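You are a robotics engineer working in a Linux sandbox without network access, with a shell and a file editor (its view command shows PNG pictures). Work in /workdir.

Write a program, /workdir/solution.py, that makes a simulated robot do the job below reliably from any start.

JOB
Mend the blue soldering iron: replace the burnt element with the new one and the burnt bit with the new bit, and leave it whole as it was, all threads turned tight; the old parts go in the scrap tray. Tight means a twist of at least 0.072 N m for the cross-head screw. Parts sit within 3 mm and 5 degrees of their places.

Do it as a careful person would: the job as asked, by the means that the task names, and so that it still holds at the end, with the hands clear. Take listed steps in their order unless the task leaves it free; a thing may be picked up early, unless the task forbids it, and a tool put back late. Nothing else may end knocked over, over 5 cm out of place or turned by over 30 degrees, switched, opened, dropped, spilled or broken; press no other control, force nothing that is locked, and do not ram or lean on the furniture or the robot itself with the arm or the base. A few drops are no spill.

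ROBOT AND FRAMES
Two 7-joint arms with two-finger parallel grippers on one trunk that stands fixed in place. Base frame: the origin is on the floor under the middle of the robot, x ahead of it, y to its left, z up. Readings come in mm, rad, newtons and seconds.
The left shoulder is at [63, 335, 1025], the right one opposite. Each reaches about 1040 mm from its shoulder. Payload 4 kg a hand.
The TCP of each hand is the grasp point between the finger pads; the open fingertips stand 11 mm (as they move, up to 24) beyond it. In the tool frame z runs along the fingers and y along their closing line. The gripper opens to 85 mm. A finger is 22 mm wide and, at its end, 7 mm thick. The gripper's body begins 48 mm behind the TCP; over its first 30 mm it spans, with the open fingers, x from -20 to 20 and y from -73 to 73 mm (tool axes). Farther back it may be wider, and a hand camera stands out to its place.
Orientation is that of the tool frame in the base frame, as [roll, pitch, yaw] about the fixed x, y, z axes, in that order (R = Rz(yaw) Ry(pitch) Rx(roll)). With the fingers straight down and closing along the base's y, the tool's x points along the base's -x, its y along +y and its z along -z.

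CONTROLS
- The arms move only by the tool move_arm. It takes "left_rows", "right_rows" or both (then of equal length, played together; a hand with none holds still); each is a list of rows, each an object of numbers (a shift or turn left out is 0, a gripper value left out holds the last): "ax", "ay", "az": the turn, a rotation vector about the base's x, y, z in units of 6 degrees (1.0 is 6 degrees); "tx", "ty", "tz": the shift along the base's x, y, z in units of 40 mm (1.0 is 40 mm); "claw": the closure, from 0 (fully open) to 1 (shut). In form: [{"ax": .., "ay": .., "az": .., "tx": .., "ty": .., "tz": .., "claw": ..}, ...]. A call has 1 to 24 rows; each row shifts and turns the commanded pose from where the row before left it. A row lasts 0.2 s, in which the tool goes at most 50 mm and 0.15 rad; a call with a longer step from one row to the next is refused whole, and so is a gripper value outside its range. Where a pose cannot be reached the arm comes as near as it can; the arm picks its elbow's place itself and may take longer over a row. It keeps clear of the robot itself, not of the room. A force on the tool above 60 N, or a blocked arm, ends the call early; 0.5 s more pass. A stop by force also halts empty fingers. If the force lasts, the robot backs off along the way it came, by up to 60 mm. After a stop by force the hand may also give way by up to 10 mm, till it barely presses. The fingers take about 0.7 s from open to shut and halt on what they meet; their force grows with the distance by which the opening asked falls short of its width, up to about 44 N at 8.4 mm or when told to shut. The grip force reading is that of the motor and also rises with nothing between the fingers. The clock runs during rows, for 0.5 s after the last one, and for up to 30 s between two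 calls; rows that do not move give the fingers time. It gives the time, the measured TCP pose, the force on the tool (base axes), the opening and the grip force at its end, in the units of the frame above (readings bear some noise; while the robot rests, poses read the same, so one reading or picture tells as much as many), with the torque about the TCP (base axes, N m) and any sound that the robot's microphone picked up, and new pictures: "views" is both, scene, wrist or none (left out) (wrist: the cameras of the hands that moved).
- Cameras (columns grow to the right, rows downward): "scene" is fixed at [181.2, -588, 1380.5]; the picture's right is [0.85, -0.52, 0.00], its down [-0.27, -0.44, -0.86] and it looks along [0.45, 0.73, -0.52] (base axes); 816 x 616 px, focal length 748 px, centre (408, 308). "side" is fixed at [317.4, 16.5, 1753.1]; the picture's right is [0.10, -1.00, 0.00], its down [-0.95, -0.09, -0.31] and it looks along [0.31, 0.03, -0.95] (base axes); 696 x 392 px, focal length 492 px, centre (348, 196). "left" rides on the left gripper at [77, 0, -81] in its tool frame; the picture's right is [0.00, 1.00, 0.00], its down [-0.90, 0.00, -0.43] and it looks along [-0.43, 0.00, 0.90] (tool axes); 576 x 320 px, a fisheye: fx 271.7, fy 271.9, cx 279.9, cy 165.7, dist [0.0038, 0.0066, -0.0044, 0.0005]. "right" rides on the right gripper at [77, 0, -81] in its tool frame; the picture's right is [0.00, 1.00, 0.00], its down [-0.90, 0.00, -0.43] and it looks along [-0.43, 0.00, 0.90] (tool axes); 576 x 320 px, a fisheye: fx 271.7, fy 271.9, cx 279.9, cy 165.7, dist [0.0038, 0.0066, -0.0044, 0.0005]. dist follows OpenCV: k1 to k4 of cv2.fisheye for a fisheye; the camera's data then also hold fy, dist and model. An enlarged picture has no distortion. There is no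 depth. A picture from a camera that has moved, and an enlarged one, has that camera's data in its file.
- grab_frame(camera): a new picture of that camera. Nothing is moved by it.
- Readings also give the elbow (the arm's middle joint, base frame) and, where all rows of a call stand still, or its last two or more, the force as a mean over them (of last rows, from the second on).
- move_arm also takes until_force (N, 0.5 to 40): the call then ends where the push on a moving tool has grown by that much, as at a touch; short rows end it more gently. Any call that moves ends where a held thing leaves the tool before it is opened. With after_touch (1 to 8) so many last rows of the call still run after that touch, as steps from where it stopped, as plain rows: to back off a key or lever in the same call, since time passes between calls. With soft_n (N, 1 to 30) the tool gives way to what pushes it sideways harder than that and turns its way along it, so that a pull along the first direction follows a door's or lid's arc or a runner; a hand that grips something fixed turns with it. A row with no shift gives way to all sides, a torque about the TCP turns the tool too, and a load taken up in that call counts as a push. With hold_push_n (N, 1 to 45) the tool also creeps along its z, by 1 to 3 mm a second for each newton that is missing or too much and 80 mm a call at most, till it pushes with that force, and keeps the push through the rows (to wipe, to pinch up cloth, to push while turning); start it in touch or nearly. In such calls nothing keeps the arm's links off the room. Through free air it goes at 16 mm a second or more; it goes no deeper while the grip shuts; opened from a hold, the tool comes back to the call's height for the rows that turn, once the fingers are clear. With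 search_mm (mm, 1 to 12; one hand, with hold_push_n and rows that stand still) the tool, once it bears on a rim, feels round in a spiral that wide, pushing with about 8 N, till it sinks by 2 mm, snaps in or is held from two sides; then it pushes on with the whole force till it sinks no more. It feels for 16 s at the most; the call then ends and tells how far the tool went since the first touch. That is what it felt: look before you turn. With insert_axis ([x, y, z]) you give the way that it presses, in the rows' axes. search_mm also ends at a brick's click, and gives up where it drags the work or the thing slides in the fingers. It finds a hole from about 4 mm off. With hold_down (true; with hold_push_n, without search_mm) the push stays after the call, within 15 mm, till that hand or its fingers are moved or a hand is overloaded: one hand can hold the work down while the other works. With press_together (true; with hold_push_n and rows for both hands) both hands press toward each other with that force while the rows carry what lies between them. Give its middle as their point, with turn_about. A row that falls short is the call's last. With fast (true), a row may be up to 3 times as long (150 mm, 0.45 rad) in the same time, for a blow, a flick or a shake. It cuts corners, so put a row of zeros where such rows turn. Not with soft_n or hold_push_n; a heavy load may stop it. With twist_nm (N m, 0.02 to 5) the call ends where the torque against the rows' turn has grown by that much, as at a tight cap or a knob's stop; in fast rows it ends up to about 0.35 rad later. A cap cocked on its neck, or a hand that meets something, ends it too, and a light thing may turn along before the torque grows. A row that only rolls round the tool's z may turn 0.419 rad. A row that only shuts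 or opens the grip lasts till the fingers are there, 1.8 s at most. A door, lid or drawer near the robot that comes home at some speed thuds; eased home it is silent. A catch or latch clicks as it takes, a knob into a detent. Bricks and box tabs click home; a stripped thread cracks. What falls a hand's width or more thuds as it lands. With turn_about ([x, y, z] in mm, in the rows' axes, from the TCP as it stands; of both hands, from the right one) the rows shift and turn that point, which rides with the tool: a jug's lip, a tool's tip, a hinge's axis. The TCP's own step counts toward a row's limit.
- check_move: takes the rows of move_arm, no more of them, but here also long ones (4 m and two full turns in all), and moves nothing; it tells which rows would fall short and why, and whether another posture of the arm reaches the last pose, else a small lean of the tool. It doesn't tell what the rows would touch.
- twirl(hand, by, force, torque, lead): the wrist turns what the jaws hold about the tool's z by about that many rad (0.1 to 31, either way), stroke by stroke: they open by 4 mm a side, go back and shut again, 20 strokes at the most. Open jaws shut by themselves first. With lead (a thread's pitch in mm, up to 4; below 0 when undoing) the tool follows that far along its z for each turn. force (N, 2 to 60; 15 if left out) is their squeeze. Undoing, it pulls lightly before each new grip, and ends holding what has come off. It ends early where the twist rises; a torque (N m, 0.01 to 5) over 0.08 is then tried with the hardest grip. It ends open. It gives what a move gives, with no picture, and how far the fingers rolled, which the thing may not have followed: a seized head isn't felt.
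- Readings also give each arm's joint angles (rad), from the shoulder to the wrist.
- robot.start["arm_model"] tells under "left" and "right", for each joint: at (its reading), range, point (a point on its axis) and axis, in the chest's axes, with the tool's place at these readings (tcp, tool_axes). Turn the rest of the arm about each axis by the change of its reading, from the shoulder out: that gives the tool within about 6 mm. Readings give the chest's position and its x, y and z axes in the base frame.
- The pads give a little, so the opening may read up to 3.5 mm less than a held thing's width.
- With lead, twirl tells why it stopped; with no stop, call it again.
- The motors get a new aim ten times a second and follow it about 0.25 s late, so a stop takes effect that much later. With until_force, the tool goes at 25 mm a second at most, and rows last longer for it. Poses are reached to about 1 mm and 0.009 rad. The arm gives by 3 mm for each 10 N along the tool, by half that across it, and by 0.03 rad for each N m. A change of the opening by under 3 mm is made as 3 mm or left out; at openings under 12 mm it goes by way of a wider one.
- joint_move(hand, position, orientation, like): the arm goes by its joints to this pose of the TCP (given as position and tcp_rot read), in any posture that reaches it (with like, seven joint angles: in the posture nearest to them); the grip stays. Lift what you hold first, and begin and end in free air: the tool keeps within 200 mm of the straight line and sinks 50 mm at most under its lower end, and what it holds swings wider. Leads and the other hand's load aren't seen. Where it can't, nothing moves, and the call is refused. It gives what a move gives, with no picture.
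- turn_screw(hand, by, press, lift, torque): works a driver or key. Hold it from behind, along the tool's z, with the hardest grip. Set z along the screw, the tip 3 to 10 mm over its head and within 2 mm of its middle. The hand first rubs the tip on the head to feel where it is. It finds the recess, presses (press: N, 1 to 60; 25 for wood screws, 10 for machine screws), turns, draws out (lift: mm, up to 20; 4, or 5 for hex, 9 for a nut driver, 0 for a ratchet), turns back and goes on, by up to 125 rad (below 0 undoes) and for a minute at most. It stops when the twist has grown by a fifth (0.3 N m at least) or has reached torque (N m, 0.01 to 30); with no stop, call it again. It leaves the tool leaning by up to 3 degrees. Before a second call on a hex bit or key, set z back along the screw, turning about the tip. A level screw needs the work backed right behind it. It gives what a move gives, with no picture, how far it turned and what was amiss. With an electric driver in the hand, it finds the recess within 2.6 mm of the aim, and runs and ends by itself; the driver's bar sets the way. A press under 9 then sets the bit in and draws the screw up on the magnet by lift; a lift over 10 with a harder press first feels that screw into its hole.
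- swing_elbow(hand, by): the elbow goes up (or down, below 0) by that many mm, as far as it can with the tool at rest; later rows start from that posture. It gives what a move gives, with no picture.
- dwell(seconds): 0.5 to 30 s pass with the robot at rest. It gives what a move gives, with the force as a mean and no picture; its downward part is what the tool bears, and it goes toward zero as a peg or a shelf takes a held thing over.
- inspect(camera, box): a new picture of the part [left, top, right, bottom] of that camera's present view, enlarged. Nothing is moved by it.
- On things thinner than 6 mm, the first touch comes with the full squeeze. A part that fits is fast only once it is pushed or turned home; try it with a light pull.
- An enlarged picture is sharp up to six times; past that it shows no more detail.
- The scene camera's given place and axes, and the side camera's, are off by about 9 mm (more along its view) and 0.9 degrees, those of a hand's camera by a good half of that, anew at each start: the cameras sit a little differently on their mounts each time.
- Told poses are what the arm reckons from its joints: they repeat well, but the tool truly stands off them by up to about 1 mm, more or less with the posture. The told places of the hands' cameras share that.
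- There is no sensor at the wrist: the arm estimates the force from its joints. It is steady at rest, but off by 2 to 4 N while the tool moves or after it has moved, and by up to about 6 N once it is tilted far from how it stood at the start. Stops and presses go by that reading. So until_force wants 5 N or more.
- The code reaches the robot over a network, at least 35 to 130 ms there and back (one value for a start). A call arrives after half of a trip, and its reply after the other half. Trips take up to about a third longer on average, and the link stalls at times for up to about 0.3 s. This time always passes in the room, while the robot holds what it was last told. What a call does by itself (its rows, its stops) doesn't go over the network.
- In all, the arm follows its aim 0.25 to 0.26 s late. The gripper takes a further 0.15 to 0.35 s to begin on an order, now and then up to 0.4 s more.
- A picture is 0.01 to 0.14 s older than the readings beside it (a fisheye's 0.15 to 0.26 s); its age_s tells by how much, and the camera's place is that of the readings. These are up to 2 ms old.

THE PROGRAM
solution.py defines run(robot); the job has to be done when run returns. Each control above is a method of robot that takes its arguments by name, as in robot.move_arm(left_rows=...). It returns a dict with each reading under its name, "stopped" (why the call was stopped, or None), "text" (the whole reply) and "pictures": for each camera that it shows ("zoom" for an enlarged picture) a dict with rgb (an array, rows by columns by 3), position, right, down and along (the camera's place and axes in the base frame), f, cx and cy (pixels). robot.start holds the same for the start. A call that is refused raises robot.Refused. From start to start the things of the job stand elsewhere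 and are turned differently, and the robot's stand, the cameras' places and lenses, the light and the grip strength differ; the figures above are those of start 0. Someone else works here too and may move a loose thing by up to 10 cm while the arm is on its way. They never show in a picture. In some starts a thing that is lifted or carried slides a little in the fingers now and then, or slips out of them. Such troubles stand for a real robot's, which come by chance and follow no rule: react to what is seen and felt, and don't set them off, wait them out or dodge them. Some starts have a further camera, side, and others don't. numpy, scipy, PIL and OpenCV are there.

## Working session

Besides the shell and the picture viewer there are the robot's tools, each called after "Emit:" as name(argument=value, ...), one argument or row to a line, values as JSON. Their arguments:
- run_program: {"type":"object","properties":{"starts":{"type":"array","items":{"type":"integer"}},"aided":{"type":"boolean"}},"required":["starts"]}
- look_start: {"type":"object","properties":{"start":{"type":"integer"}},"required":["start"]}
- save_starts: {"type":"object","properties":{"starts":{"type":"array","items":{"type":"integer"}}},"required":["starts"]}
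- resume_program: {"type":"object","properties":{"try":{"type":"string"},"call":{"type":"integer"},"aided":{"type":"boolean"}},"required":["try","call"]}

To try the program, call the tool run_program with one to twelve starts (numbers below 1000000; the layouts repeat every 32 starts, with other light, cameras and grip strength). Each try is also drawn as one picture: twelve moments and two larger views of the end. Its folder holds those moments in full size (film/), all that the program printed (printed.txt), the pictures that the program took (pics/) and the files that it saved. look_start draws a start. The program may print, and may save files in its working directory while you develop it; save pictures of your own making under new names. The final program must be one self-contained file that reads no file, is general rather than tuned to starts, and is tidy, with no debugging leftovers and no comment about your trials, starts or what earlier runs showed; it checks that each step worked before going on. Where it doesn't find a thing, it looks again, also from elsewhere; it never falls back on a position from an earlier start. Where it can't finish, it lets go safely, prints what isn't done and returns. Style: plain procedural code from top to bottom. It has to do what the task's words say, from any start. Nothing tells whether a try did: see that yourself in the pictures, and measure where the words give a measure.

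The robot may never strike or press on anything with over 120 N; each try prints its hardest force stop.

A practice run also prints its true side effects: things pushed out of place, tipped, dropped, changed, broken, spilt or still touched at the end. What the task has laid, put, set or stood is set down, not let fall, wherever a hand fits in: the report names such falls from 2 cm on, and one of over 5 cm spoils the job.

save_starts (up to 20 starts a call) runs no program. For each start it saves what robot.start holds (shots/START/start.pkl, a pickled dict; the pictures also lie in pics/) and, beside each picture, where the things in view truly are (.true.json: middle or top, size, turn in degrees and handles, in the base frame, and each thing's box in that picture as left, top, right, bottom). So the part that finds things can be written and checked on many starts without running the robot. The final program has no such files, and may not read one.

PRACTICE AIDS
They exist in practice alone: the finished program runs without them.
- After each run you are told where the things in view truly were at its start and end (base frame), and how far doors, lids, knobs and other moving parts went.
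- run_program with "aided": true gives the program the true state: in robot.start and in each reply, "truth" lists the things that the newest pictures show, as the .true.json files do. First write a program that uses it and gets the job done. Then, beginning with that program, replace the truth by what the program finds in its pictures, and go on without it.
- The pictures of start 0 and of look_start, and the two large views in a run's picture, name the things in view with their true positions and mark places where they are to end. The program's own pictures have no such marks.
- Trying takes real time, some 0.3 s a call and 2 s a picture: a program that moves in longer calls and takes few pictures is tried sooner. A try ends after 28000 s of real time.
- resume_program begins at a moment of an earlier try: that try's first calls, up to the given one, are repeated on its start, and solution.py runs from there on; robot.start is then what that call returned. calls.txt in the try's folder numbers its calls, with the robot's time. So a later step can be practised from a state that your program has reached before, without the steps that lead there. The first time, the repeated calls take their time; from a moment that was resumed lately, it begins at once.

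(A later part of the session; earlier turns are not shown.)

```bash
cd /workdir; cat src/p3.py src/p4.py src/p5.py
```

```text
# ---------------------------------------------------------------- pictures

MOUNT = np.array([77.0, 0, -81]), about(Y, -25.42) @ about(UP, 90)


def snap(hand, box):
    """An enlarged picture from a hand's camera, taken at rest."""
    time.sleep(0.3)
    picture = call("inspect", camera=hand, box=[int(v) for v in box])["pictures"]["zoom"]
    return {"hand": hand, "tool": pose(hand), "posture": reading(hand, "joint angles"), "opening": width(hand),
            "box": box, "rgb": picture["rgb"], "f": picture["f"],
            "centre": np.array([picture["cx"], picture["cy"]]) - 0.5}


def look(hand, point, reach):
    """A picture of all that lies within reach of a point."""
    seen = place(invert(join(pose(hand), state["mounts"][hand])), point)
    aside = np.hypot(*seen[:2]) + 1e-6
    middle = 272 * np.arctan2(aside, seen[2]) * seen[:2] / aside + (280, 166)
    half = np.clip(272 * reach / np.linalg.norm(seen), 27, 159)
    middle = np.clip(middle, (half + 90, half), (470 - half, 320 - half))
    return snap(hand, np.r_[middle - half, middle + half])


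def camera(view):
    return join(view["tool"], state["mounts"][view["hand"]])


def project(view, points):
    seen = place(invert(camera(view)), points)
    return seen[..., :2] / np.maximum(seen[..., 2:], 1) * view["f"] + view["centre"]


def on_level(view, pixels, height):
    """Where the rays through pixels come down to a height."""
    eye, facing = camera(view)
    ways = np.concatenate([(pixels - view["centre"]) / view["f"], np.ones_like(pixels[..., :1])], -1) @ facing.T
    return eye + ways * (height - eye[2]) / np.minimum(ways[..., 2:], -0.01)


# ---------------------------------------------------------------- fitting shapes to pictures

@functools.lru_cache(None)
def sample_shape(kind, spacing):
    """Points and tangents on a shape's edges; heights, radii and slopes on its round wall."""
    shape = SHAPES[kind]
    points, tangents, wall = [np.empty((0, 3))], [np.empty((0, 3))], [np.empty((0, 3))]
    for x, y, z, radius in shape.get("rims", []) + (shape.get("details", []) if spacing < 4 else []):
        angles = np.linspace(0, 2 * np.pi, int(6 * radius / spacing + 12 / max(spacing, 2)), endpoint=False)
        out = np.c_[np.cos(angles), np.sin(angles), 0 * angles]
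        points.append(out * radius + (x, y, z))
        tangents.append(np.cross(UP, out))
    for a, b in np.array(shape.get("edges", ()), float):
        points.append(np.linspace(a, b, 2 * int(np.linalg.norm(b - a) / spacing) + 3)[1::2])
        tangents.append(unit(b - a) + 0 * points[-1])
    profile = np.array(shape.get("profile", ()), float)
    for a, b in zip(profile, profile[1:]):
        if b[0] - a[0] > 2.5:
            steps = np.linspace(a, b, 2 * int((b[0] - a[0] + 4) / spacing) + 3)[1::2]
            wall.append(np.c_[steps, np.full(len(steps), (b[1] - a[1]) / (b[0] - a[0]))])
    return np.vstack(points), np.vstack(tangents), np.vstack(wall).T


def outline(view, kind, positions, axes, spacing):
    """For many poses of a shape: the points of its edges and silhouette, their pixels and the lines' normals there."""
    points, tangents, (z, radius, slope) = sample_shape(kind, spacing)
    eye = ((camera(view)[0] - positions)[:, None] @ axes)[:, 0]
    cosine = (radius - slope * (z - eye[:, 2:])) / np.hypot(eye[:, :1], eye[:, 1:2])
    points, tangents = [np.tile(points, (len(eye), 1, 1))], [np.tile(tangents, (len(eye), 1, 1))]
    for sign in (-1, 1):
        angle = np.arctan2(eye[:, 1:2], eye[:, :1]) + sign * np.arccos(np.clip(cosine, -1, 1))
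        out = np.stack([np.cos(angle), np.sin(angle), 0 * angle], -1)
        points.append(out * radius[:, None] + z[:, None] * UP)
        tangents.append((out * slope[:, None] + UP) * (np.abs(cosine) < 0.9)[..., None])
    points = np.concatenate(points, 1) @ np.swapaxes(axes, 1, 2) + positions[:, None]
    pixels = project(view, points)
    along = project(view, points + np.concatenate(tangents, 1) @ np.swapaxes(axes, 1, 2)) - pixels
    return points, pixels, along[..., ::-1] * (1, -1) / (np.linalg.norm(along, axis=-1, keepdims=True) + 1e-6)


def behind_fingers(view, points):
    start = place(invert(view["tool"]), points)
    way = state["mounts"][view["hand"]][0] - start
    tip, half = fingertip(view["opening"]), view["opening"] / 2
    hidden = np.zeros(points.shape[:-1], bool)
    for low, high in (((-11.6, half + 1, tip - 39), (11.6, half + 9, tip - 1)),
                      ((-11.6, half + 8, tip - 39), (11.6, half + 17, tip - 7)),
                      ((-21, half + 1, -90), (21, 76, tip - 39)),
                      ((-38, 0, -120), (38, 45, -55))):
        for mirror in ((1, 1, 1), (1, -1, 1)):
            cuts = (np.array([low, high])[:, None] * mirror - start.reshape(-1, 3)) / (way.reshape(-1, 3) + 1e-9)
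            hidden |= (np.maximum(cuts.min(0).max(1), 0) < np.minimum(cuts.max(0).min(1), 1)).reshape(hidden.shape)
    return hidden


def behind_part(view, points, kind, frame):
    if kind in ("rack", "spares"):
        return (np.abs(place(invert(frame), points)) < (68, 24, 21.5)).all(1)
    if "profile" not in SHAPES[kind]:
        return np.zeros(len(points), bool)
    z, radius = np.array(SHAPES[kind]["profile"], float).T
    start = place(invert(frame), points)
    way = place(invert(frame), camera(view)[0]) - start
    nearest = np.maximum(-(start * way)[:, :2].sum(1) / (way * way)[:, :2].sum(1), 0.003)
    shares = np.c_[(z - start[:, 2:]) / way[:, 2:], nearest]
    limit = np.c_[np.tile(radius, (len(points), 1)), np.interp(start[:, 2] + nearest * way[:, 2], z, radius, 0, 0)]
    out = np.linalg.norm(start[:, None, :2] + shares[..., None] * way[:, None, :2], axis=-1)
    return ((out < limit - 0.3) & (shares > 0.002) & (shares < 1)).any(1)


def sample(image, pixels):
    flat = np.resize(np.clip(pixels, -9, 9999).astype(np.float32), (pixels.size // 2000 + 1, 1000, 2))
    values = cv2.remap(image, flat, None, cv2.INTER_LINEAR).reshape(-1, image.shape[2])
    return values[:pixels.size // 2].reshape(pixels.shape[:-1] + image.shape[2:])


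def doubled(normals):
    return np.stack([normals[..., 0] ** 2 - normals[..., 1] ** 2, 2 * normals[..., 0] * normals[..., 1]], -1)


def blurred(view, blur):
    return cv2.GaussianBlur(view["rgb"].astype(np.float32), (0, 0), float(np.clip(blur, 1, 15)))


def edge_map(view, blur):
    """The direction of the picture's edges as a doubled angle, at a blur of so many pixels."""
    blur = 1.4 ** round(np.log(np.clip(blur, 1, 15)) / np.log(1.4))
    if blur not in view:
        gy, gx = np.gradient(np.sqrt(blurred(view, blur) + 10) * blur, axis=(0, 1))
        view[blur] = (np.dstack([(gx * gx - gy * gy).sum(2), 2 * (gx * gy).sum(2)])
                      / ((gx * gx + gy * gy).sum(2, keepdims=True) + 0.5))
    return view[blur]


def carried(parts, frame):
    """The parts, moved as one body till the first has that pose."""
    return [(parts[0][0], frame)] + [(kind, join(frame, join(invert(parts[0][1]), own))) for kind, own in parts[1:]]


def fit(views, parts, spread, move):
    """Better a move of the parts, so that their outline lies on the edges in the views; gives what refine gives."""
    origin = parts[0][1]
    others = [(kind_of(name), frame) for name, frame in things.items()]
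    others += [(kind_of(name), join(pose(hand), grasp)) for hand, (name, grasp) in held.items()]
    others = [(kind, frame) for kind, frame in others
              if all(kind != k or np.linalg.norm(frame[0] - f[0]) > 25 for k, f in parts)]
    for reach in np.geomspace(1.5, 0.35, 6):
        frame = join(origin, (move[:3], turn(move[3:])))
        moved = carried(parts, frame)
        rates, offsets, weights, scales, shares = [], [], [], [], []
        for view in views:
            lines = [outline(view, kind, f[0][None], f[1][None], 1.5) for kind, f in moved]
            points, pixels, normals = (np.vstack([line[k][0] for line in lines]) for k in range(3))
            shown = normals.any(1) & (pixels > 5).all(1) & (pixels < np.array(view["rgb"].shape[1::-1]) - 6).all(1)
            if parts[0][0] != "pad":
                shown &= ~behind_fingers(view, points)
            for kind, f in moved + others:
                shown &= ~behind_part(view, points, kind, f)
            points, pixels, normals = points[shown], pixels[shown], normals[shown]
            if len(points) < 8:
                continue
            eye, facing = camera(view)
            zoom = view["f"] / ((points - eye) @ facing[:, 2])
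            push = np.c_[normals, -((pixels - view["centre"]) * normals).sum(1) / view["f"]] @ facing.T
            offset, weight = nearest_edges(view, pixels, normals, max(2, reach * zoom.mean()))
            rates.append(np.c_[push @ origin[1], np.cross(points - frame[0], push) @ origin[1]])
            offsets.append(offset / zoom)
            weights.append(weight)
            scales.append(np.maximum(0.2, 0.8 / zoom))
            # Lines that overlap count once.
            shares.append(1 / (np.linalg.norm(pixels[:, None] - pixels, axis=2) < 0.8 * zoom).sum(1))
        if not rates:
            return origin, 0
        rates, offsets, weights, scales, shares = map(np.concatenate, (rates, offsets, weights, scales, shares))
        step = np.zeros(6)
        for scale in np.geomspace(reach, reach / 4, 5):
            trust = weights / (1 + ((offsets - rates @ step) / np.maximum(scale, scales)) ** 2) ** 2 / (4 * scales) ** 2
            step = np.linalg.solve(rates.T @ (rates * trust[:, None]) + np.diag(spread ** -2),
                                   rates.T @ (trust * offsets) - move / spread ** 2)
        move = move + step
    agree = (shares * weights) @ (np.abs(offsets - rates @ step) < 1.5 * scales)
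    return join(origin, (move[:3], turn(move[3:]))), agree / max(shares.sum() + 10, 0.25 * len(shown))


def nearest_edges(view, pixels, normals, reach):
    """How far the best edge lies from each pixel along its normal, and how clear it is."""
    image, edges = blurred(view, 1), edge_map(view, 1)
    steps = np.arange(-reach - 1, reach + 1.01, 0.5)
    across = pixels[:, None] + normals[:, None] * steps[:, None]
    cut = sum(sample(image, across + k * normals[:, None, ::-1] * (1, -1)) for k in (-1.5, 0, 1.5)) / 3
    slope = np.linalg.norm(cut[:, 2:] - cut[:, :-2], axis=2) / np.sqrt(cut[:, 1:-1].mean(2) + 10)
    peak = (slope[:, 1:-1] >= slope[:, 2:]) & (slope[:, 1:-1] > slope[:, :-2])
    merit = np.sqrt(slope[:, 1:-1]) * peak * np.exp(-(steps[2:-2] / reach) ** 2)
    best, each = merit.argmax(1) + 1, np.arange(len(pixels))
    a, b, c = (slope[each, best + k] for k in (-1, 0, 1))
    offset = steps[best + 1] + np.clip(0.25 * (a - c) / np.minimum(a - 2 * b + c, -1e-6), -0.25, 0.25)
    straight = (unit(sample(edges, across[each, best + 1]) + 1e-9) * doubled(normals)).sum(1) > 0.7
    return offset, np.clip(b / 0.8, 0, 1) * peak.any(1) * straight


def rate_poses(views, parts, positions, axes, slack, spacing):
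    """How well edges run along the parts' outlines, to within slack, for many poses of the first part."""
    score = np.zeros(len(positions))
    for view in views:
        seen = np.flatnonzero((np.abs(project(view, positions) - 288) < 288 + 1e9 * (len(positions) < 999)).all(1))
        for some in np.array_split(seen, len(seen) // 3000 + 1) if len(seen) else ():
            edges = edge_map(view, 0.6 * slack * view["f"]
                             / np.linalg.norm(positions[seen[::50]] - camera(view)[0], axis=1).mean())
            for kind, (offset, turned) in carried(parts, (np.zeros(3), np.eye(3))):
                _, pixels, normals = outline(view, kind, positions[some] + axes[some] @ offset,
                                             axes[some] @ turned, spacing)
                score[some] += (sample(edges, pixels) * doubled(normals)).sum((1, 2))
    return score


def refine(views, parts, spread):
    """Move parts as one body, by about spread (mm and degrees, in the first part's axes), onto the edges in the views.

    Gives the first part's pose and the share of the visible outline that lies on edges.
    """
    origin, dice = parts[0][1], np.random.default_rng(0)
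    spread = np.maximum(spread, 1e-3) * np.repeat([1, np.pi / 180], 3)
    moves, stride = np.zeros((1, 6)), 1.0
    for slack in np.geomspace(max(spread[:3].max() / 2, 0.6), 0.5, 3):
        moves = np.vstack([moves, moves[dice.integers(len(moves), size=500)] + dice.normal(size=(500, 6)) * stride])
        shifts, turns = np.split(moves * spread, 2, 1)
        score = rate_poses(views, parts, place(origin, shifts), origin[1] @ turn(turns), slack, max(3, 2 * slack))
        moves = moves[np.argsort(0.01 * score.max() * (moves ** 2).sum(1) - score)[:15]]
        stride *= 0.4
    return fit(views, parts, spread, moves[0] * spread)


def rate_colour(views, points, colour, blur):
    """Above 0 where the views mostly show that colour."""
    score = np.zeros(len(points))
    for view in views:
        rgb = sample(blurred(view, blur * view["f"] / np.linalg.norm(points - camera(view)[0], axis=1).mean()),
                     project(view, points))
        off = np.linalg.norm(-np.diff(np.log(rgb + 5)) - COLOURS[colour][:2], axis=1) / COLOURS[colour][2]
        score += np.maximum(1 - off ** 2, -0.3) * (rgb.min(1) > 0) * ~behind_fingers(view, points)
    return score


def changes(before, view):
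    """Where a view shows something that an earlier one from the same pose did not, the known things aside."""
    pixels = np.dstack(np.meshgrid(*map(np.arange, view["rgb"].shape[1::-1])))
    earlier = project(before, on_level(view, pixels, state["bench"]))
    now, then = np.log(blurred(view, 1) + 10), np.log(sample(blurred(before, 1), earlier) + 10)
    then += np.median(now - then, (0, 1))
    then += cv2.GaussianBlur(np.clip(now - then, -0.15, 0.15), (0, 0), 10)      # shade and glare
    slack = np.ones((5, 5))
    new = np.maximum(now - cv2.dilate(then, slack), cv2.erode(then, slack) - now).max(2) > 0.1
    unmoved = [name for name in TOPS.keys() & things.keys() if close(things[name], state["first places"][name], 6, 4)]
    levels = np.array([on_level(view, pixels[2::4, 2::4], state["bench"] + rise)
                       for rise in np.linspace(2, 16, 24) ** 2])
    off_iron = levels - things["iron"][0]
    known = gaps(levels, 0, unmoved + group("iron") + ["leaflet"], bench=False) < 2
    known |= (np.linalg.norm(off_iron[..., :2], axis=-1) < 34) & (off_iron[..., 2] > -20)
    known = known.any(0) | behind_fingers(view, levels[0]) | (levels[0, ..., 0] < BENCH_EDGE)
    known = cv2.resize(cv2.dilate(known.astype(np.uint8), np.ones((3, 3))), new.shape[::-1])
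    return (new & (known == 0) & (earlier > 5).all(2)
            & (earlier < np.array(new.shape[::-1]) - 6).all(2)).astype(np.uint8)


def rate_change(clue, points):
    """1 for the points that lie where a view, the clue, shows something new, else 0."""
    if not clue:
        return np.ones(points.shape[:-1])
    return sample(np.float32(cv2.dilate(clue["changes"], np.ones((7, 7))))[..., None], project(clue, points))[..., 0]


@functools.lru_cache(None)
def screw_surface():
    """Points on a screw, about its middle; their normals; and whether they are on the thread."""
    profile = np.array([(0, 0), (0, 2.4), (9.5, 2.4), (9.5, 4.5), (18, 4.5), (19, 3.5), (19, 2.8), (16, 0)])
    out = np.array([heading(degrees) for degrees in range(0, 360, 5)])
    rings = [(z, radius, *unit(b - a)) for a, b in zip(profile, profile[1:])
             for z, radius in np.linspace(a, b, int(3 * np.linalg.norm(b - a)) + 2)]
    z, radius, rise, spread = np.repeat(rings, len(out), 0).T[..., None]
    out = np.tile(out, (len(rings), 1))
    return out * radius + (z - 9.5) * UP, out * rise - spread * UP, ((z < 9.5) & (rise > 0)).ravel()


def screw_image(axes, way):
    """How grey a screw looks from a direction, cast on the level of its middle at a pixel to the mm; and its mask."""
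    points, normals, thread = screw_surface()
    points, halfway = points @ axes.T, unit(way + UP) @ axes
    facing = normals @ halfway
    facing[thread] = np.hypot(np.maximum(facing[thread], 0), 0.9 * halfway[2])
    grey = np.clip((facing - 0.6) / 0.3, -0.25, 1) * np.where(thread, 0.72, 1)
    order = np.argsort(points @ way)
    columns, rows = np.clip(2 * (points - np.outer(points[:, 2], way / way[2]))[order, :2] + 41, 0, 81).astype(int).T
    image = np.zeros((82, 82, 2), np.float32)
    image[rows, columns] = np.c_[grey[order], np.ones_like(grey)]
    image, cover = cv2.split(cv2.resize(cv2.GaussianBlur(image, (0, 0), 1.2), (41, 41), interpolation=cv2.INTER_AREA))
    return image, cv2.dilate((cover > 0.3).astype(np.uint8), cv2.getStructuringElement(cv2.MORPH_ELLIPSE, (9, 9)))


def match_screw(views, grid, free):
    """The likeliest pose of a loose screw on the free places of a grid, and its quality.

    Its edges are too faint to go by: only the faces that mirror the ceiling are grey, the others mirror the bench.
    """
    inner, found = np.s_[20:-20, 20:-20], []
    for tilt, height, yaws in ((0, 9.5, [0]), (180, 9.5, [0]), (90, 4.5, range(0, 360, 6))):
        middles = grid + height * UP
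        greys = [np.sqrt(sample(blurred(view, 1), project(view, middles))) @ np.float32((-0.6, 0, 1)) for view in views]
        for axes in (about(UP, yaw) @ about(Y, tilt) for yaw in yaws):
            score = 0
            for view, grey in zip(views, greys):
                image, mask = screw_image(axes, unit(camera(view)[0] - grid.mean((0, 1))))
                match = cv2.matchTemplate(grey, image, cv2.TM_CCOEFF_NORMED, mask=mask)
                score += np.where(np.abs(match) < 0.99, match, 0) * (free & (grey != 0))[inner]
            found.append((score.max() / len(views) - 0.15, middles[inner].reshape(-1, 3)[score.argmax()], axes))
    quality, middle, axes = max(found, key=lambda each: each[0])
    axes = axes if abs(axes[2, 2]) < 0.7 else about(Y, 180)     # upright, it is gripped low whichever end is up
    return (middle - 9.5 * axes[:, 2], axes), quality


def refine_loose(views, parts, spread):
    """Refine the pose of a thing that rests on the bench, turning it about its middle.

    A lying bit's flanks mirror the bench, so its edges at a coarser blur count for its quality too.
    """
    kind, frame = parts[0]
    body = [("pivot", join(frame, (np.array(SHAPES[kind]["spot"]), np.eye(3)))), *parts]
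    pivot, quality = refine(views, body, spread)
    frame = carried(body, pivot)[1][1]
    if kind == "bit":
        coarse = rate_poses(views, parts, frame[0][None], frame[1][None], 2, 2.5)[0] / len(views) / 65
        quality = max(quality, (quality + coarse) / 2)
    return frame, quality


def search(views, parts, middle, reach, clue=None):
    """Find parts, the first of which rests on the bench within reach (x, y) of middle; gives what refine gives.

    Other known things of the same shape are passed over. With a clue, the part has to lie where that shows a change.
    """
    kind, shape = parts[0][0], SHAPES[parts[0][0]]
    spot, grain, found = np.array(shape["spot"], float), shape["grain"], [(None, 0)]
    reach = np.add(reach, 20 * (kind == "screw"))
    grid = np.dstack(np.meshgrid(*[np.arange(m - r, m + r, grain) for m, r in zip(middle, reach)], [state["bench"]]))
    for name in TOPS.keys() & things.keys() if kind in THICKNESS else ():
        offset, half, top = TOPS[name]
        on_top = (np.abs(place(invert(things[name]), grid)[..., :2] - offset) < half).all(2)
        grid[on_top, 2] += top * (kind != "element" or top < 10)
    free = (grid[..., 0] > BENCH_EDGE) & (rate_change(clue, grid + 5 * UP) > 0)
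    for name, frame in things.items():
        if kind_of(name) == kind and frame is not parts[0][1]:
            free &= np.linalg.norm((grid - place(frame, spot))[..., :2], axis=2) > min(0.6 * shape["size"], 50)
    if kind == "screw":
        return match_screw(views, grid, free)
    for tilt, height, colour in shape["rests"]:
        if kind == "element" and max(quality for _, quality in found) > 0.65:
            break
        anchors = grid[free] + height * UP
        if colour:
            score = rate_colour(views, anchors, colour, grain / 3)
            anchors = anchors[np.argsort(-score)[:min(3000, (score > 0).sum())]]
        notch = 100 * grain / shape["size"]
        yaws = np.arange(0, 360, notch / (np.sin(np.radians(tilt)) or 1)) if colour or tilt else (0, 60)
        axes = np.tile([about(UP, yaw) @ about(Y, tilt) for yaw in yaws], (len(anchors), 1, 1))
        positions = np.repeat(anchors, len(yaws), 0) - axes @ spot
        if clue:
            cover = sum(rate_change(clue, positions + z * axes[:, :, 2]) for z in np.linspace(2, 1.1 * spot[2], 10))
            positions, axes = (each[cover >= max(cover.max(initial=0) - 1, 5)] for each in (positions, axes))
        keep = np.argsort(-rate_poses(views, parts, positions, axes, grain, 4 * grain))[:2000]
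        positions, axes = positions[keep], axes[keep]
        score = rate_poses(views, parts, positions, axes, 0.8 * grain, grain)
        for _ in range(min(6, len(score))):
            guess = positions[score.argmax()], axes[score.argmax()]
            apart = np.linalg.norm(positions - guess[0], axis=1) + 30 * np.linalg.norm(axes - guess[1], axis=(1, 2))
            score[apart < 5 * grain] = -1e9
            near = sorted(views, key=lambda view: np.abs(project(view, place(guess, spot)) - (288, 230)).max())[:3]
            spread = ((2, grain / 1.5, 5, notch / 2, 4, 0) if tilt
                      else (grain / 1.5, grain / 1.5, 2, 0, 0, 15 if "profile" in shape else 3))
            found.append(refine_loose(near, carried(parts, guess), spread))
            if "edges" in shape:        # it looks much the same from both ends
                found.append(refine(near, carried(parts, spun(found[-1][0], 180)), (1, 1, 1, 0, 0, 1)))
    return max(found, key=lambda each: each[1])


# ---------------------------------------------------------------- calibrating the hands' cameras

def bench_matches(views):
    """Spots of the bench's grain that two views share, as (view, pixels, view, pixels)."""
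    sift, found, pairs = cv2.SIFT_create(3000, contrastThreshold=0.005), [], []
    grid = np.dstack(np.meshgrid(np.arange(380, 880.0), np.arange(-650, 650.0), [state["bench"]]))
    for view in views:
        pixels = project(view, grid).astype(np.float32)
        flat = cv2.remap(cv2.cvtColor(view["rgb"], cv2.COLOR_RGB2GRAY), pixels, None, cv2.INTER_LINEAR)
        inside = (pixels > 5).all(2) & (pixels < (570, 350)).all(2)
        keys, marks = sift.detectAndCompute(flat, inside.astype(np.uint8))
        spots = np.array([key.pt for key in keys]).reshape(-1, 2)
        if len(spots) > 15:
            found.append((view, spots, marks, project(view, np.c_[spots, 0 * spots[:, 0]] + grid[0, 0])))
    for a, b in itertools.combinations(found, 2):
        near = (np.linalg.norm(a[1][:, None] - b[1], axis=2) < 60).astype(np.uint8)
        same = [(m[0].queryIdx, m[0].trainIdx) for m in cv2.BFMatcher().knnMatch(a[2], b[2], 2, mask=near)
                if len(m) == 2 and m[0].distance < 0.7 * m[1].distance]
        if len(same) > 15:
            i, j = np.array(same).T
            good = cv2.findHomography(a[1][i], b[1][j], cv2.RANSAC, 1.0)[1].ravel() > 0
            if good.sum() > 15:
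                pairs.append((a[0], a[3][i[good]], b[0], b[3][j[good]]))
    return pairs


def find_pads(view):
    """Where the middle of the finger pads is seen, in the camera's axes, and where it is, in the tool's."""
    middle = np.array([11, 0, fingertip(view["opening"]) - 20.5])
    frame = join(view["tool"], (middle, np.eye(3)))
    parts = [("pad", shifted(frame, frame[1][:, 1] * s * (view["opening"] / 2 + 4.1))) for s in (-1, 1)]
    found, quality = refine([view], parts, (1.5, 1, 3, 0, 0, 0))
    return place(invert(camera(view)), frame[0] + found[0] - parts[0][1][0]), middle, quality


def calibrate(hand, views, pad_views):
    """Find how the camera sits on the hand, from the bench's grain and the finger pads; gives the bench's height."""
    pairs, pads = bench_matches(views), []
    if len(pairs) < 3:
        raise Failed("the %s camera could not be calibrated" % hand)

    def misfit(x):
        mount = state["mounts"][hand] = MOUNT[0] + x[:3], about(x[3:6], 1) @ MOUNT[1]
        grain = [(on_level(a, p, x[6]) - on_level(b, q, x[6])).ravel() * (200 / (200 + len(p))) for a, p, b, q in pairs]
        fingers = [np.tile(place(mount, seen) - middle, 100) for seen, middle, quality in pads if quality > 0.35]
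        return np.concatenate(grain + fingers + [x[:3] / 3])

    x = np.r_[np.zeros(6), state["bench"]]
    for _ in range(3):
        x = least_squares(misfit, x, loss="soft_l1", f_scale=0.5).x
        misfit(x)
        pads[:] = [find_pads(view) for view in pad_views]
    return x[6]
```

```bash
cd /workdir; cat src/p6.py src/p7.py
```

```text
# ---------------------------------------------------------------- finding the things

SCREWS = {"first screw": 180, "second screw": 300, "third screw": 60}       # their bearings on the iron
# Feet of the parts in their hosts' frames; the iron's origin is the middle of the flange's top.
ELEMENT_SEAT, BIT_SEAT, SPARE_BIT_SEAT = (0, 0, -12.5), (0, 0, 64), (45, 0, 6)
TIGHT, LOOSE = -9.5, -4.5
LEAFLET_GAP = 225       # the leaflet leans at least so far behind the iron
WORK_AREA = (620, 0), (215, 520)
OVERVIEWS = ((600, 250, 1100, 170, 5), (500, 230, 1080, 170, 30), (470, 70, 1120, 180, 25), (580, 330, 1080, 90, 25),
             (560, 260, 1090, 20, 0))


def upright(point):
    return np.array(point, float), np.eye(3)


def screw_seat(name, height):
    return upright(22 * heading(SCREWS[name]) + height * UP)


def put_on(name, host, seat):
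    things[name], hosts[name] = join(things[host], seat), host


def group(name):
    """The names of a thing's host and of all that sits on it, the host first."""
    host = hosts.get(name, name)
    return [host] + [guest for guest in things if hosts.get(guest) == host]


def parts_of(names):
    return [(kind_of(name), things[name]) for name in names]


def middle_of(name):
    return place(things[name], SHAPES[kind_of(name)]["spot"])


def move_group(names, frame):
    things.update(zip(names, [own for _, own in carried(parts_of(names), frame)]))


def overviews(hand, askew=0):
    views = []
    park(other_hand(hand))
    for x, y, z, side, tilt in OVERVIEWS:
        tool = np.array([x, y * SIDE[hand], z], float), tool_axes(side * SIDE[hand] + askew, tilt)
        begin_route(hand, [[tool]], width(hand))
        views.append(snap(hand, (120, 0, 440, 320)))
    park(hand)
    return views


def survey():
    """Calibrate both cameras and find all the things of the job."""
    views, heights = [], []
    for hand in HANDS:
        own = overviews(hand)
        pad_views = [snap(hand, (130, 180, 430, 320))]
        set_fingers(hand, 8)
        pad_views.append(snap(hand, (230, 180, 330, 280)))
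        set_fingers(hand, 85)
        heights.append(calibrate(hand, own, pad_views))
        views += own
    state["bench"], stations[:] = np.mean(heights), views
    guests = {"iron": {"old element": upright(ELEMENT_SEAT), "old bit": upright(BIT_SEAT),
                       **{name: screw_seat(name, TIGHT) for name in SCREWS}},
              "spares": {"new bit": upright(SPARE_BIT_SEAT)}}
    for name in ("iron", "tray", "rack", "spares", "driver", "new element"):
        parts = [(kind_of(name), upright((0, 0, 0)))]
        parts += [(kind_of(guest), seat) for guest, seat in guests.get(name, {}).items()]
        frame, quality = search(views, parts, *WORK_AREA)
        if quality < 0.5:
            views += overviews("left", 25) + overviews("right", 25)
            frame, quality = search(views, parts, *WORK_AREA)
        if quality < 0.45:
            raise Failed("the %s was not found" % name)
        things[name] = frame
        for guest, seat in guests.get(name, {}).items():
            put_on(guest, name, seat)
    things["leaflet"] = upright((*things["iron"][0][:2] + (LEAFLET_GAP, 0), state["bench"]))
    record_bench()


def record_bench():
    """Take closer views of the bench and of the iron's stand; a dropped part is found by what changes in them."""
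    state["first places"] = dict(things)
    for hand in HANDS:
        for spot in (500, 400), (730, 400), (730, 170), (500, 170):
            stations.extend(look_over(hand, np.multiply(spot, (1, SIDE[hand])), 240, 250, [25]))
        for side in (70 * SIDE[hand], 145 * SIDE[hand]):
            stations.extend(look_over(hand, things["iron"][0][:2] + 35 * heading(side)[:2], 200, 250, [55], side))


def iron_is_bare(view):
    """Whether the iron shows its blue top, with no element on it."""
    points = place(things["iron"], [18 * heading(degrees) for degrees in range(0, 360, 15)])
    return rate_colour([view], points, "blue", 1).sum() > 0


def sight(hand, name, rise=0):
    """Measure where a thing's host stands now; gives the view if it was seen. On the iron it looks so high up."""
    names = group(name)
    parts, shape = parts_of(names), SHAPES[kind_of(names[0])]
    enough = 0.38 if lies(things[names[0]]) else 0.45
    middle = middle_of(names[0])
    if names[0] == "iron":
        view = look(hand, middle + (10 + rise / 2) * UP, 45 + 0.6 * rise)
        frame, quality = refine([view], parts[:1] if iron_is_bare(view) else parts, (2, 2, 2, 0, 0, 0.7))
    else:
        small, lean = parts[0][0] in SMALL, 2 * (parts[0][1][1][2, 2] < 0.9)
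        view = look(hand, middle, shape["size"] + (30 if small else 70))
        near = refine_loose([view], parts, (2, 2, 2, lean, lean, 10 if "profile" in shape else 2))
        far = search([view], parts, middle[:2], [7 if small else 110] * 2)
        frame, quality = far if far[1] > near[1] + 0.05 else near
        if shape is SHAPES["element"] and quality > enough:
            frame = refine([view], carried(parts, frame), (0, 0, 0, 0, 0, 30))[0]
        if "edges" in shape and names != ["rack"] and frame[1][:, 0] @ parts[0][1][1][:, 0] < 0:
            frame, quality = refine([view], carried(parts, spun(frame, 180)), (1, 1, 1, 0, 0, 1))
    if quality < enough:
        return None
    move_group(names, frame)
    return view


def seen_at(view, name):
    """Whether a part is seen where it should sit on its host; its pose is brought up to date."""
    frame, quality = refine([view], parts_of([name]), (0.7, 0.7, 1.5, 0.7, 0.7, 2 if kind_of(name) == "element" else 0))
    if quality < 0.5 and hosts[name] == "spares":       # that hole is wide enough for the bit to lean
        frame, quality = refine([view], parts_of([name]), (1, 1, 1, 3, 3, 0))
    seen = quality > 0.3 and not (hosts[name] == "iron" and iron_is_bare(view))
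    if seen:
        things[name] = frame
    return seen


def confirm(hand, name, rise=0):
    """Look for a thing where it should be, also from higher up, else search the bench; tell whether it was there."""
    for attempt in range(3):
        if attempt:
            shift_by(hand, 30 * UP - 15 * pose(hand)[1][:, 2], step=10, until_force=10)
        view = sight(hand, name, rise)
        if name not in hosts and kind_of(name) in SMALL:
            return True     # it was found from other sides, and the grip will tell
        if view and (name not in hosts or seen_at(view, name)):
            return True
    lost = name if view else group(name)[0]
    if lost == "iron":
        raise Failed("the iron is not seen")
    hunt(lost, things[lost][0])
    return False


def look_over(hand, spot, height, reach, tilts, toward=180):
    """Views of all within reach of a spot on the bench, with the wrist toward a bearing, if there is room."""
    target, views = np.array([*spot, state["bench"]]), []
    asides, rises = np.array(list(itertools.product(range(-165, 180, 15), (0, 60, 130)))).T
    park(other_hand(hand))
    for tilt in tilts:
        routes = [[backed((target, tool_axes(toward + aside, tilt)), height + rise)]
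                  for aside, rise in zip(asides, rises)]
        eyes = np.array([place(tool, MOUNT[0]) for tool, in routes])
        hidden = np.min([gaps(target + share * (eyes - target), 0) for share in np.linspace(0.3, 0.8, 11)], 0) < 5
        with contextlib.suppress(NoWay):
            begin_route(hand, routes, width(hand), extra=np.abs(asides) / 25 + rises / 60 + 3 * hidden)
            if hand not in held and width(hand) < 80:
                set_fingers(hand, 85)
            views.append(look(hand, target, reach))
    return views


def suspects(shape, place_lost):
    """Look again from the stations, the nearest first; gives the middle, the reach and the view of each new patch."""
    def distance(view):
        return np.linalg.norm(on_level(view, view["centre"], state["bench"])[:2] - place_lost[:2]) + camera(view)[0][2]

    for station in sorted(stations, key=distance):
        hand, patches = station["hand"], []
        park(other_hand(hand))
        if not travel(hand, station["posture"]) or move_to(hand, station["tool"], until_force=10):
            continue
        if hand not in held and width(hand) < 80:
            set_fingers(hand, 85)
        view = snap(hand, station["box"])
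        view["changes"] = changes(station, view)
        count, labels = cv2.connectedComponents(cv2.dilate(view["changes"], np.ones((9, 9))))
        for label in range(1, count):
            points = on_level(view, np.argwhere(labels * view["changes"] == label)[:, ::-1], state["bench"] + 5)[:, :2]
            low, high = points.min(0), points.max(0)
            area = len(points) * (np.linalg.norm(camera(view)[0] - (*low, state["bench"])) / view["f"]) ** 2
            if area > shape["size"] ** 2 / 25 and (np.abs(low + high) / 2 < (980, 640)).all():
                patches.append(((low + high) / 2, np.minimum((high - low) / 2 + 4 * shape["grain"], 130), view))
        yield from sorted(patches, key=lambda patch: np.linalg.norm(patch[0] - place_lost[:2]))


def over_tray(points):
    return (np.abs(place(invert(things["tray"]), points)[..., :2]) < (79, 59)).all()


def sightings(name, parts, place_lost):
    """Search all that is new on the bench, last the scrap and the place where the thing was; gives each finding."""
    kind, shape, passed, last = parts[0][0], SHAPES[parts[0][0]], [], []
    tilts = ((25, 55), (10, 45), (35, 62))[state["vain hunts"] % 3]

    def examine(middle, reach, clue):
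        views = next((views for other, size, views in passed
                      if (np.abs(middle - other) + reach < size + 12).all()), None)
        if not views:
            toward = bearing(camera(clue)[0][:2] - middle - (30, 0)) if clue else 180
            views = look_over(HANDS[bool(middle[1] < 0)], middle, 170 if kind in SMALL else 270,
                              reach.max() + shape["size"], tilts, toward)
            passed.append((middle, reach, views))
        return search(views, parts, middle, reach, clue if kind in SMALL else None) if views else (None, 0)

    for patch in suspects(shape, place_lost):
        if "tray" not in things or not over_tray((*patch[0], 0)):
            yield examine(*patch)
        elif not name.startswith("new"):
            last.append(patch)
    for patch in last + [(place_lost[:2], np.array([110, 110]), None)] * (kind not in SMALL):
        yield examine(*patch)


def hunt(name, place_lost=(*WORK_AREA[0], 0)):
    """Find a thing anywhere on the bench."""
    names = [name] if name in hosts else group(name)
    likely, sure = (0.3, 0.5) if kind_of(name) in SMALL else (0.38, 0.44)
    best = None, likely
    last_known = {each: things.pop(each) for each in names if each in things}
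    parts = [(kind_of(each), last_known.get(each, upright(place_lost))) for each in names]
    try:
        for found in sightings(name, parts, place_lost):
            best = max(best, found, key=lambda each: each[1])
            if best[1] > sure:
                break
    finally:
        things.update(last_known)
    state["vain hunts"] += best[1] <= sure      # the next one looks from other sides
    if best[0] is None:
        raise Failed("the %s was not found again" % name)
    hosts.pop(name, None)
    things.update(zip(names, [own for _, own in carried(parts, best[0])]))
    beyond = np.clip(middle_of(name)[0] + 14 - things["leaflet"][0][0], 0, 50)
    things["leaflet"] = shifted(things["leaflet"], beyond * X)      # it cannot stand where the thing lies
    for hand in HANDS:
        park(hand)


# ---------------------------------------------------------------- taking, carrying and setting down

# Grips as (tilt of the tool against the part's axis, height on the part, where that point lies in the tool frame).
GRIPS = {
    ("screw", "standing"): [(74, 11.5, (-11.7, 0, 22.1)), (66, 11.5, (-11.4, 0, 23.6))],
    ("screw", "lying"): [(90, 11.5, (-11, 0, 21.5))],
    ("bit", "standing"): [(75, 39, (0, 0, 18)), (62, 41, (0, 0, 18))],
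    ("bit", "lying"): [(90, 39, (0, 0, 21.5))],
    ("element", "standing"): [(tilt, 32, (0, 0, 15)) for tilt in (70, 58)] + [(80, 65, (0, 0, 15))],
    ("element", "lying"): [(75, 32, (0, 0, 15)), (88, 55, (0, 0, 15))],
    ("driver", "lying"): [(90, 86, (0, 0, 13))],
}
# Holds for a thing that is hard to get at: the height on the part, the gap that the fingers need there,
# their skew against its axis and their roll about it.
HOLDS = {
    "screw": [(14, 9, 0, 0), (9.5, 19, 90, 0)] + [(11, 17, skew, 0) for skew in (-35, 35)],
    "bit": [(39, 8, 0, 0), (12, 8, 0, 0), (31, 62, 90, 0)] + [(z, 22, skew, 0) for z in (39, 12) for skew in (-30, 30)],
    "element": [(z, 18 + skew ** 2 / 60, skew, roll) for skew, roll in ((0, 0), (0, -35), (0, 35), (-30, 0), (30, 0))
                for z in (55, 32, 85)],
    "driver": [(z, gap, 0, roll) for roll in (0, -25, 25) for z, gap in ((86, 27), (35, 33))] + [(125, 6, 0, 0)],
}
OPENING = {"screw": 17, "bit": 22, "element": 40, "driver": 42}
DEEPEST = {"screw": 9.5, "bit": 23, "element": 11, "driver": 0}      # how far a part goes into a hole


def grip_pose(frame, toward, tilt, height, spot):
    """The tool's pose for a grip on a round part, with the wrist in the direction toward."""
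    axes = frame[1] @ tool_axes(bearing(toward @ frame[1]), tilt)
    return place(frame, (0, 0, height)) - axes @ spot, axes


def on_iron(frame):
    off = frame[0] - things["iron"][0]
    return np.linalg.norm(off[:2]) < 30 and off[2] > -20


def rise_of(frame):
    """How far over the flange there is something to see, if the work is on the iron."""
    return max((frame[0] - things["iron"][0])[2], 0)


def clear_of_tube(name, frame, tool):
    """A screw on the iron can be reached only from the outside."""
    if kind_of(name) != "screw" or not on_iron(frame):
        return True
    return unit((frame[0] - things["iron"][0])[:2]) @ unit(-tool[1][:2, 2]) > np.cos(np.radians(35))


def ways_to_take(name, grip):
    """Directions for the wrist, and for each the route into the grip and up."""
    frame = things[name]
    towards = [heading(side) for side in range(0, 360, 6)] if stands(frame) else [UP]
    tools = [(toward, grip_pose(frame, toward, *grip)) for toward in towards]
    tools = [(toward, tool) for toward, tool in tools if clear_of_tube(name, frame, tool)]
    return [toward for toward, _ in tools], [[backed(tool, 55), tool, shifted(tool, 30 * UP)] for _, tool in tools]


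def ways_to_set(name, grasp, goals):
    """Numbers and spins of the goals, and for each the route: look-out, before, above, at the goal and away."""
    kind, choices, routes = kind_of(name), [], []
    for number, goal in enumerate(goals):
        spins = (range(0, 360, 60 if kind == "element" else 6) if stands(goal)
                 else [bearing(UP @ goal[1]) - bearing(-grasp[1][2])])
        for spin in spins:
            tool = join(spun(goal, spin), invert(grasp))
            if clear_of_tube(name, goal, tool):
                above = shifted(tool, (DEEPEST[kind] + 14 if stands(goal) else 100) * UP)
                before = look_out = shifted(above, -70 * stands(goal) * unit(tool[1][:, 2] * (1, 1, 0)))
                if on_iron(goal):
                    look_out = things["iron"][0] - tool[1] @ (-10, 55 * (kind == "element"), 125), tool[1]
                choices.append((number, spin))
                routes.append([look_out, before, above, tool, backed(tool, 55)])
    return choices, routes


def choose_grip(name, goals, hands):
    """The cost, hand and grip that do best for taking the thing to one of the goals, and the posture there."""
    kind, rated = kind_of(name), []
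    for hand in hands:
        for rank, grip in enumerate(GRIPS[kind, "standing" if stands(things[name]) else "lying"]):
            routes = ways_to_take(name, grip)[1]
            costs, postures = rate_routes(hand, routes, OPENING[kind], [name])
            cost, posture = costs.min() + 15 * (costs.min() > 10), None
            if goals and cost <= 10:
                routes = ways_to_set(name, join(invert(routes[0][1]), things[name]), goals)[1]
                costs, postures = rate_routes(hand, routes, OPENING[kind], [name], postures[costs.argmin()])
                cost, posture = cost + costs.min(), postures[costs.argmin()]
            rated.append((cost + 0.4 * rank, hand, grip, posture))
    return min(rated, key=lambda each: each[0])


def see_grasp(hand, view=None, spread=(1.5, 0.3, 1.5, 0.3, 2, 0.3)):
    """Measure how the held thing lies between the fingers; spread is in the tool's axes. Tell whether it was seen."""
    name, grasp = held[hand]
    shape = SHAPES[kind_of(name)]
    view = view or look(hand, place(join(pose(hand), grasp), shape["spot"]), shape["size"] + 15)
    tool = pose(hand)
    parts = [("pivot", join(tool, upright((0, 0, 16)))), (kind_of(name), join(tool, grasp))]
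    near, far = refine([view], parts, spread), refine([view], parts, 2.5 * np.array(spread))
    frame, quality = far if far[1] > near[1] + 0.08 else near
    if quality > 0.3:
        frame = carried(parts, frame)[1][1]
        if kind_of(name) == "element":
            frame = refine([view], [("element", frame)], (0, 0, 0, 0, 0, 6))[0]
        held[hand] = name, join(invert(tool), frame)
    return quality > 0.3


def back_off(hand, opening, distance):
    set_fingers(hand, opening)
    move_to(hand, backed(pose(hand), distance), step=15)


def grip_and_lift(hand, name, tool, spot, thinnest, thickest):
    """Move into the grip, shut the fingers and lift; tell whether the thing came along, else back off."""
    kind, opening = kind_of(name), width(hand)
    stopped = move_to(hand, backed(tool, 30)) or move_to(hand, backed(tool, 3), step=5, until_force=8)
    if not stopped:
        settle(hand, spot, place(tool, spot), 0.7, 3)
        if kind in SMALL and lies(things[name]):     # a thin part is gripped with the fingertips on the bench
            shift_by(hand, -4 * UP, step=2, until_force=6)
        set_fingers(hand, 0)
    if stopped or not thinnest < width(hand) < thickest:
        empty = width(hand) < 3
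        back_off(hand, opening, 55)
        if empty or kind in SMALL and name not in hosts:
            hunt(name, middle_of(name))
        return False
    frame, host = things.pop(name), hosts.pop(name, None)
    homes.setdefault(name, frame)
    sideways = (place(tool, spot) - place(pose(hand), spot)) @ tool[1][:, 1]
    held[hand] = name, shifted(join(invert(pose(hand)), frame), -sideways * Y)
    if shift_by(hand, (DEEPEST[kind] + 12) * UP, step=4, until_force=15 if kind == "screw" else 40):
        del held[hand]
        things[name] = frame
        hosts.update({name: host} if host else {})
        back_off(hand, opening, 55)
        raise Failed("the %s does not come off" % name)
    return True


def loose_grip(name, hold, side, tilt):
    """A grip with the pads' lowest corner: the tool's pose and the spot in its frame.

    For a lying part, side counts from its axis.
    """
    (height, gap, skew, roll), frame = hold, things[name]
    axes = tool_axes(side + lies(frame) * (bearing(frame[1][:, 2]) + skew), tilt)
    inset = (min(THICKNESS[kind_of(name)] / 2, 9) - 1) / np.abs(axes[2]).sum()
    spot, axes = np.array([inset - 11, 0, fingertip(gap) - inset]), about(frame[1][:, 2], roll) @ axes
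    return (place(frame, (0, 0, height)) - axes @ spot, axes), spot


def set_in_the_open(hand, spot, tilt):
    """Set the held thing down on a free place where it can be taken well; it is held at that spot of the tool frame."""
    name, grasp = held[hand]
    kind, options = kind_of(name), []
    body = place(grasp, np.linspace(0, SHAPES[kind]["profile"][-1][0], 9)[:, None] * UP)
    for x, y, side in itertools.product((480, 520, 560), range(-300, 301, 40), range(0, 360, 45)):
        axes = tool_axes(side, tilt)
        tool = np.array([x, y, state["bench"] + 12]) - axes @ spot, axes
        points = place(tool, body)
        room = min(gaps(points, 0, bench=False).min(), points[:, 0].min() - BENCH_EDGE + 10, 90)
        options.append((0.005 * abs(y) + 0.1 * (90 - room) + state["dice"].uniform(0, 2), tool))
    costs, tools = zip(*sorted(options, key=lambda each: each[0])[:60])
    grips = [grip_pose(shifted(join(tool, grasp), 20 * UP), UP, *GRIPS[kind, "lying"][0]) for tool in tools]
    costs += np.mean([rate_routes(each, [[grip] for grip in grips], OPENING[kind] + 20)[0].clip(0, 12)
                      for each in HANDS], 0)
    tool = tools[begin_route(hand, [[shifted(tool, 80 * UP), tool] for tool in tools], width(hand) + 12, extra=costs)]
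    shift_by(hand, -110 * UP, step=3, until_force=6)
    del held[hand]
    back_off(hand, width(hand) + 12, 90)
    hunt(name, place(tool, spot))


def lay_in_the_open(name):
    """Move a thing that is hard to get at to a free place, gripping it from whatever side there is room."""
    holds, sides, rated = HOLDS[kind_of(name)], list(itertools.product((0, 180), (0, 25, 45, 62))), []
    if not lies(things[name]):
        holds, sides = holds[:1], list(itertools.product(range(0, 360, 15), (45, 62)))
    for hand, (rank, hold) in itertools.product(HANDS, enumerate(holds)):
        tools = [loose_grip(name, hold, *side)[0] for side in sides]
        routes = [[backed(tool, 55), tool, shifted(tool, 30 * UP)] for tool in tools]
        cost = rate_routes(hand, routes, hold[1] + 10, [name])[0].min()
        rated.append((cost + 2 * rank / len(holds) + state["dice"].uniform(0, 1.5), hand, hold, routes))
    _, hand, hold, routes = min(rated, key=lambda each: each[0])
    park(other_hand(hand))
    set_fingers(hand, hold[1] + 10)
    best = begin_route(hand, routes, hold[1] + 10, [name], limit=48)        # the fingers may brush what is next to it
    if confirm(hand, name):
        (tool, spot), tilt = loose_grip(name, hold, *sides[best]), sides[best][1] * lies(things[name])
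        thinnest = max(min(hold[1], THICKNESS[kind_of(name)]) - 4, 3)
        if close(tool, routes[best][1], 5, 10) and grip_and_lift(hand, name, tool, spot, thinnest, hold[1] + 3):
            set_in_the_open(hand, spot, tilt)


def take(name, goals=(), hands=HANDS):
    """Grip a thing and lift it clear; gives the hand, or None if the thing turned out to be elsewhere."""
    kind = kind_of(name)
    for misses in range(9):
        cost, hand, grip, posture = choose_grip(name, goals, hands)
        awkward = name not in hosts and (misses % 4 == 3 or kind == "screw" and not lies(things[name]))
        if awkward or cost > 15 and hosts.get(name) != "iron":
            lay_in_the_open(name)
            continue
        park(other_hand(hand))
        set_fingers(hand, OPENING[kind])
        towards, routes = ways_to_take(name, grip)
        best = begin_route(hand, routes, OPENING[kind], [name], near=posture)
        if not confirm(hand, name, rise_of(things[name])):
            return None
        tool, widths = grip_pose(things[name], towards[best], *grip), THICKNESS[kind] + np.array([-2.5, 2.5])
        if close(tool, routes[best][1], 10, 7) and grip_and_lift(hand, name, tool, grip[2], *widths):
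            return hand
    raise Failed("the %s could not be taken" % name)


def lower_into(hand, goal, depth):
    """Put the held part's foot into a hole of that depth, trying a little to each side if it lands on the rim."""
    foot, axes = held[hand][1][0], pose(hand)[1]
    forward, across = unit(axes[:, 2] * (1, 1, 0)), axes[:, 1]
    for off in (0, 1.3 * forward, -1.3 * forward, 1.3 * across, -1.3 * across):
        mouth = goal[0] + depth * UP + off
        for height in (8, 5):
            shift_by(hand, mouth + height * UP - place(pose(hand), foot))
        settle(hand, foot, mouth + 2.5 * UP, 0.6, 3)
        shift_by(hand, -(depth + 6) * UP, step=2, until_force=6)
        short = (place(pose(hand), foot) - goal[0])[2]
        if 1 < short < depth - 3:
            shift_by(hand, -(short + 4) * UP, step=2, until_force=12, soft_n=3)
            short = (place(pose(hand), foot) - goal[0])[2]
        if short < max(2.4, depth / 3):
            return True
        shift_by(hand, (depth - short + 10) * UP, step=4)
    return False


def deliver(hand, host, seats, depth=0):
    """Set the held thing on one of the seats, given in the host's frame, and let go; depth is that of a seat's hole."""
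    name = held[hand][0]
    kind = kind_of(name)
    for _ in range(6):
        goals = [join(things[host], seat) if host else seat for seat in seats]
        choices, routes = ways_to_set(name, held[hand][1], goals)
        best = begin_route(hand, routes, width(hand))
        (number, spin), (_, before, _, planned, _) = choices[best], routes[best]
        if host and not confirm(hand, host, rise_of(goals[number])):
            continue
        see_grasp(hand)
        goal = spun(join(things[host], seats[number]) if host else seats[number], spin)
        tool = join(goal, invert(held[hand][1]))
        if not close(tool, planned, 10, 2.5):
            continue
        if depth:
            move_to(hand, before)
            stopped = move_to(hand, shifted(tool, (DEEPEST[kind] + 14) * UP), until_force=10)
            done = not stopped and lower_into(hand, goal, depth)
        else:
            move_to(hand, shifted(tool, 15 * UP), until_force=10)
            shift_by(hand, -35 * UP, step=3, until_force=6)
            done = (pose(hand)[0] - tool[0])[2] < 6
        if done:
            del held[hand]
            things[name] = goal
            hosts.update({name: host} if depth else {})
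            back_off(hand, OPENING[kind], 55 if depth else 90)
            return
        shift_by(hand, 15 * UP)
    raise Failed("the %s could not be set down" % name)
```

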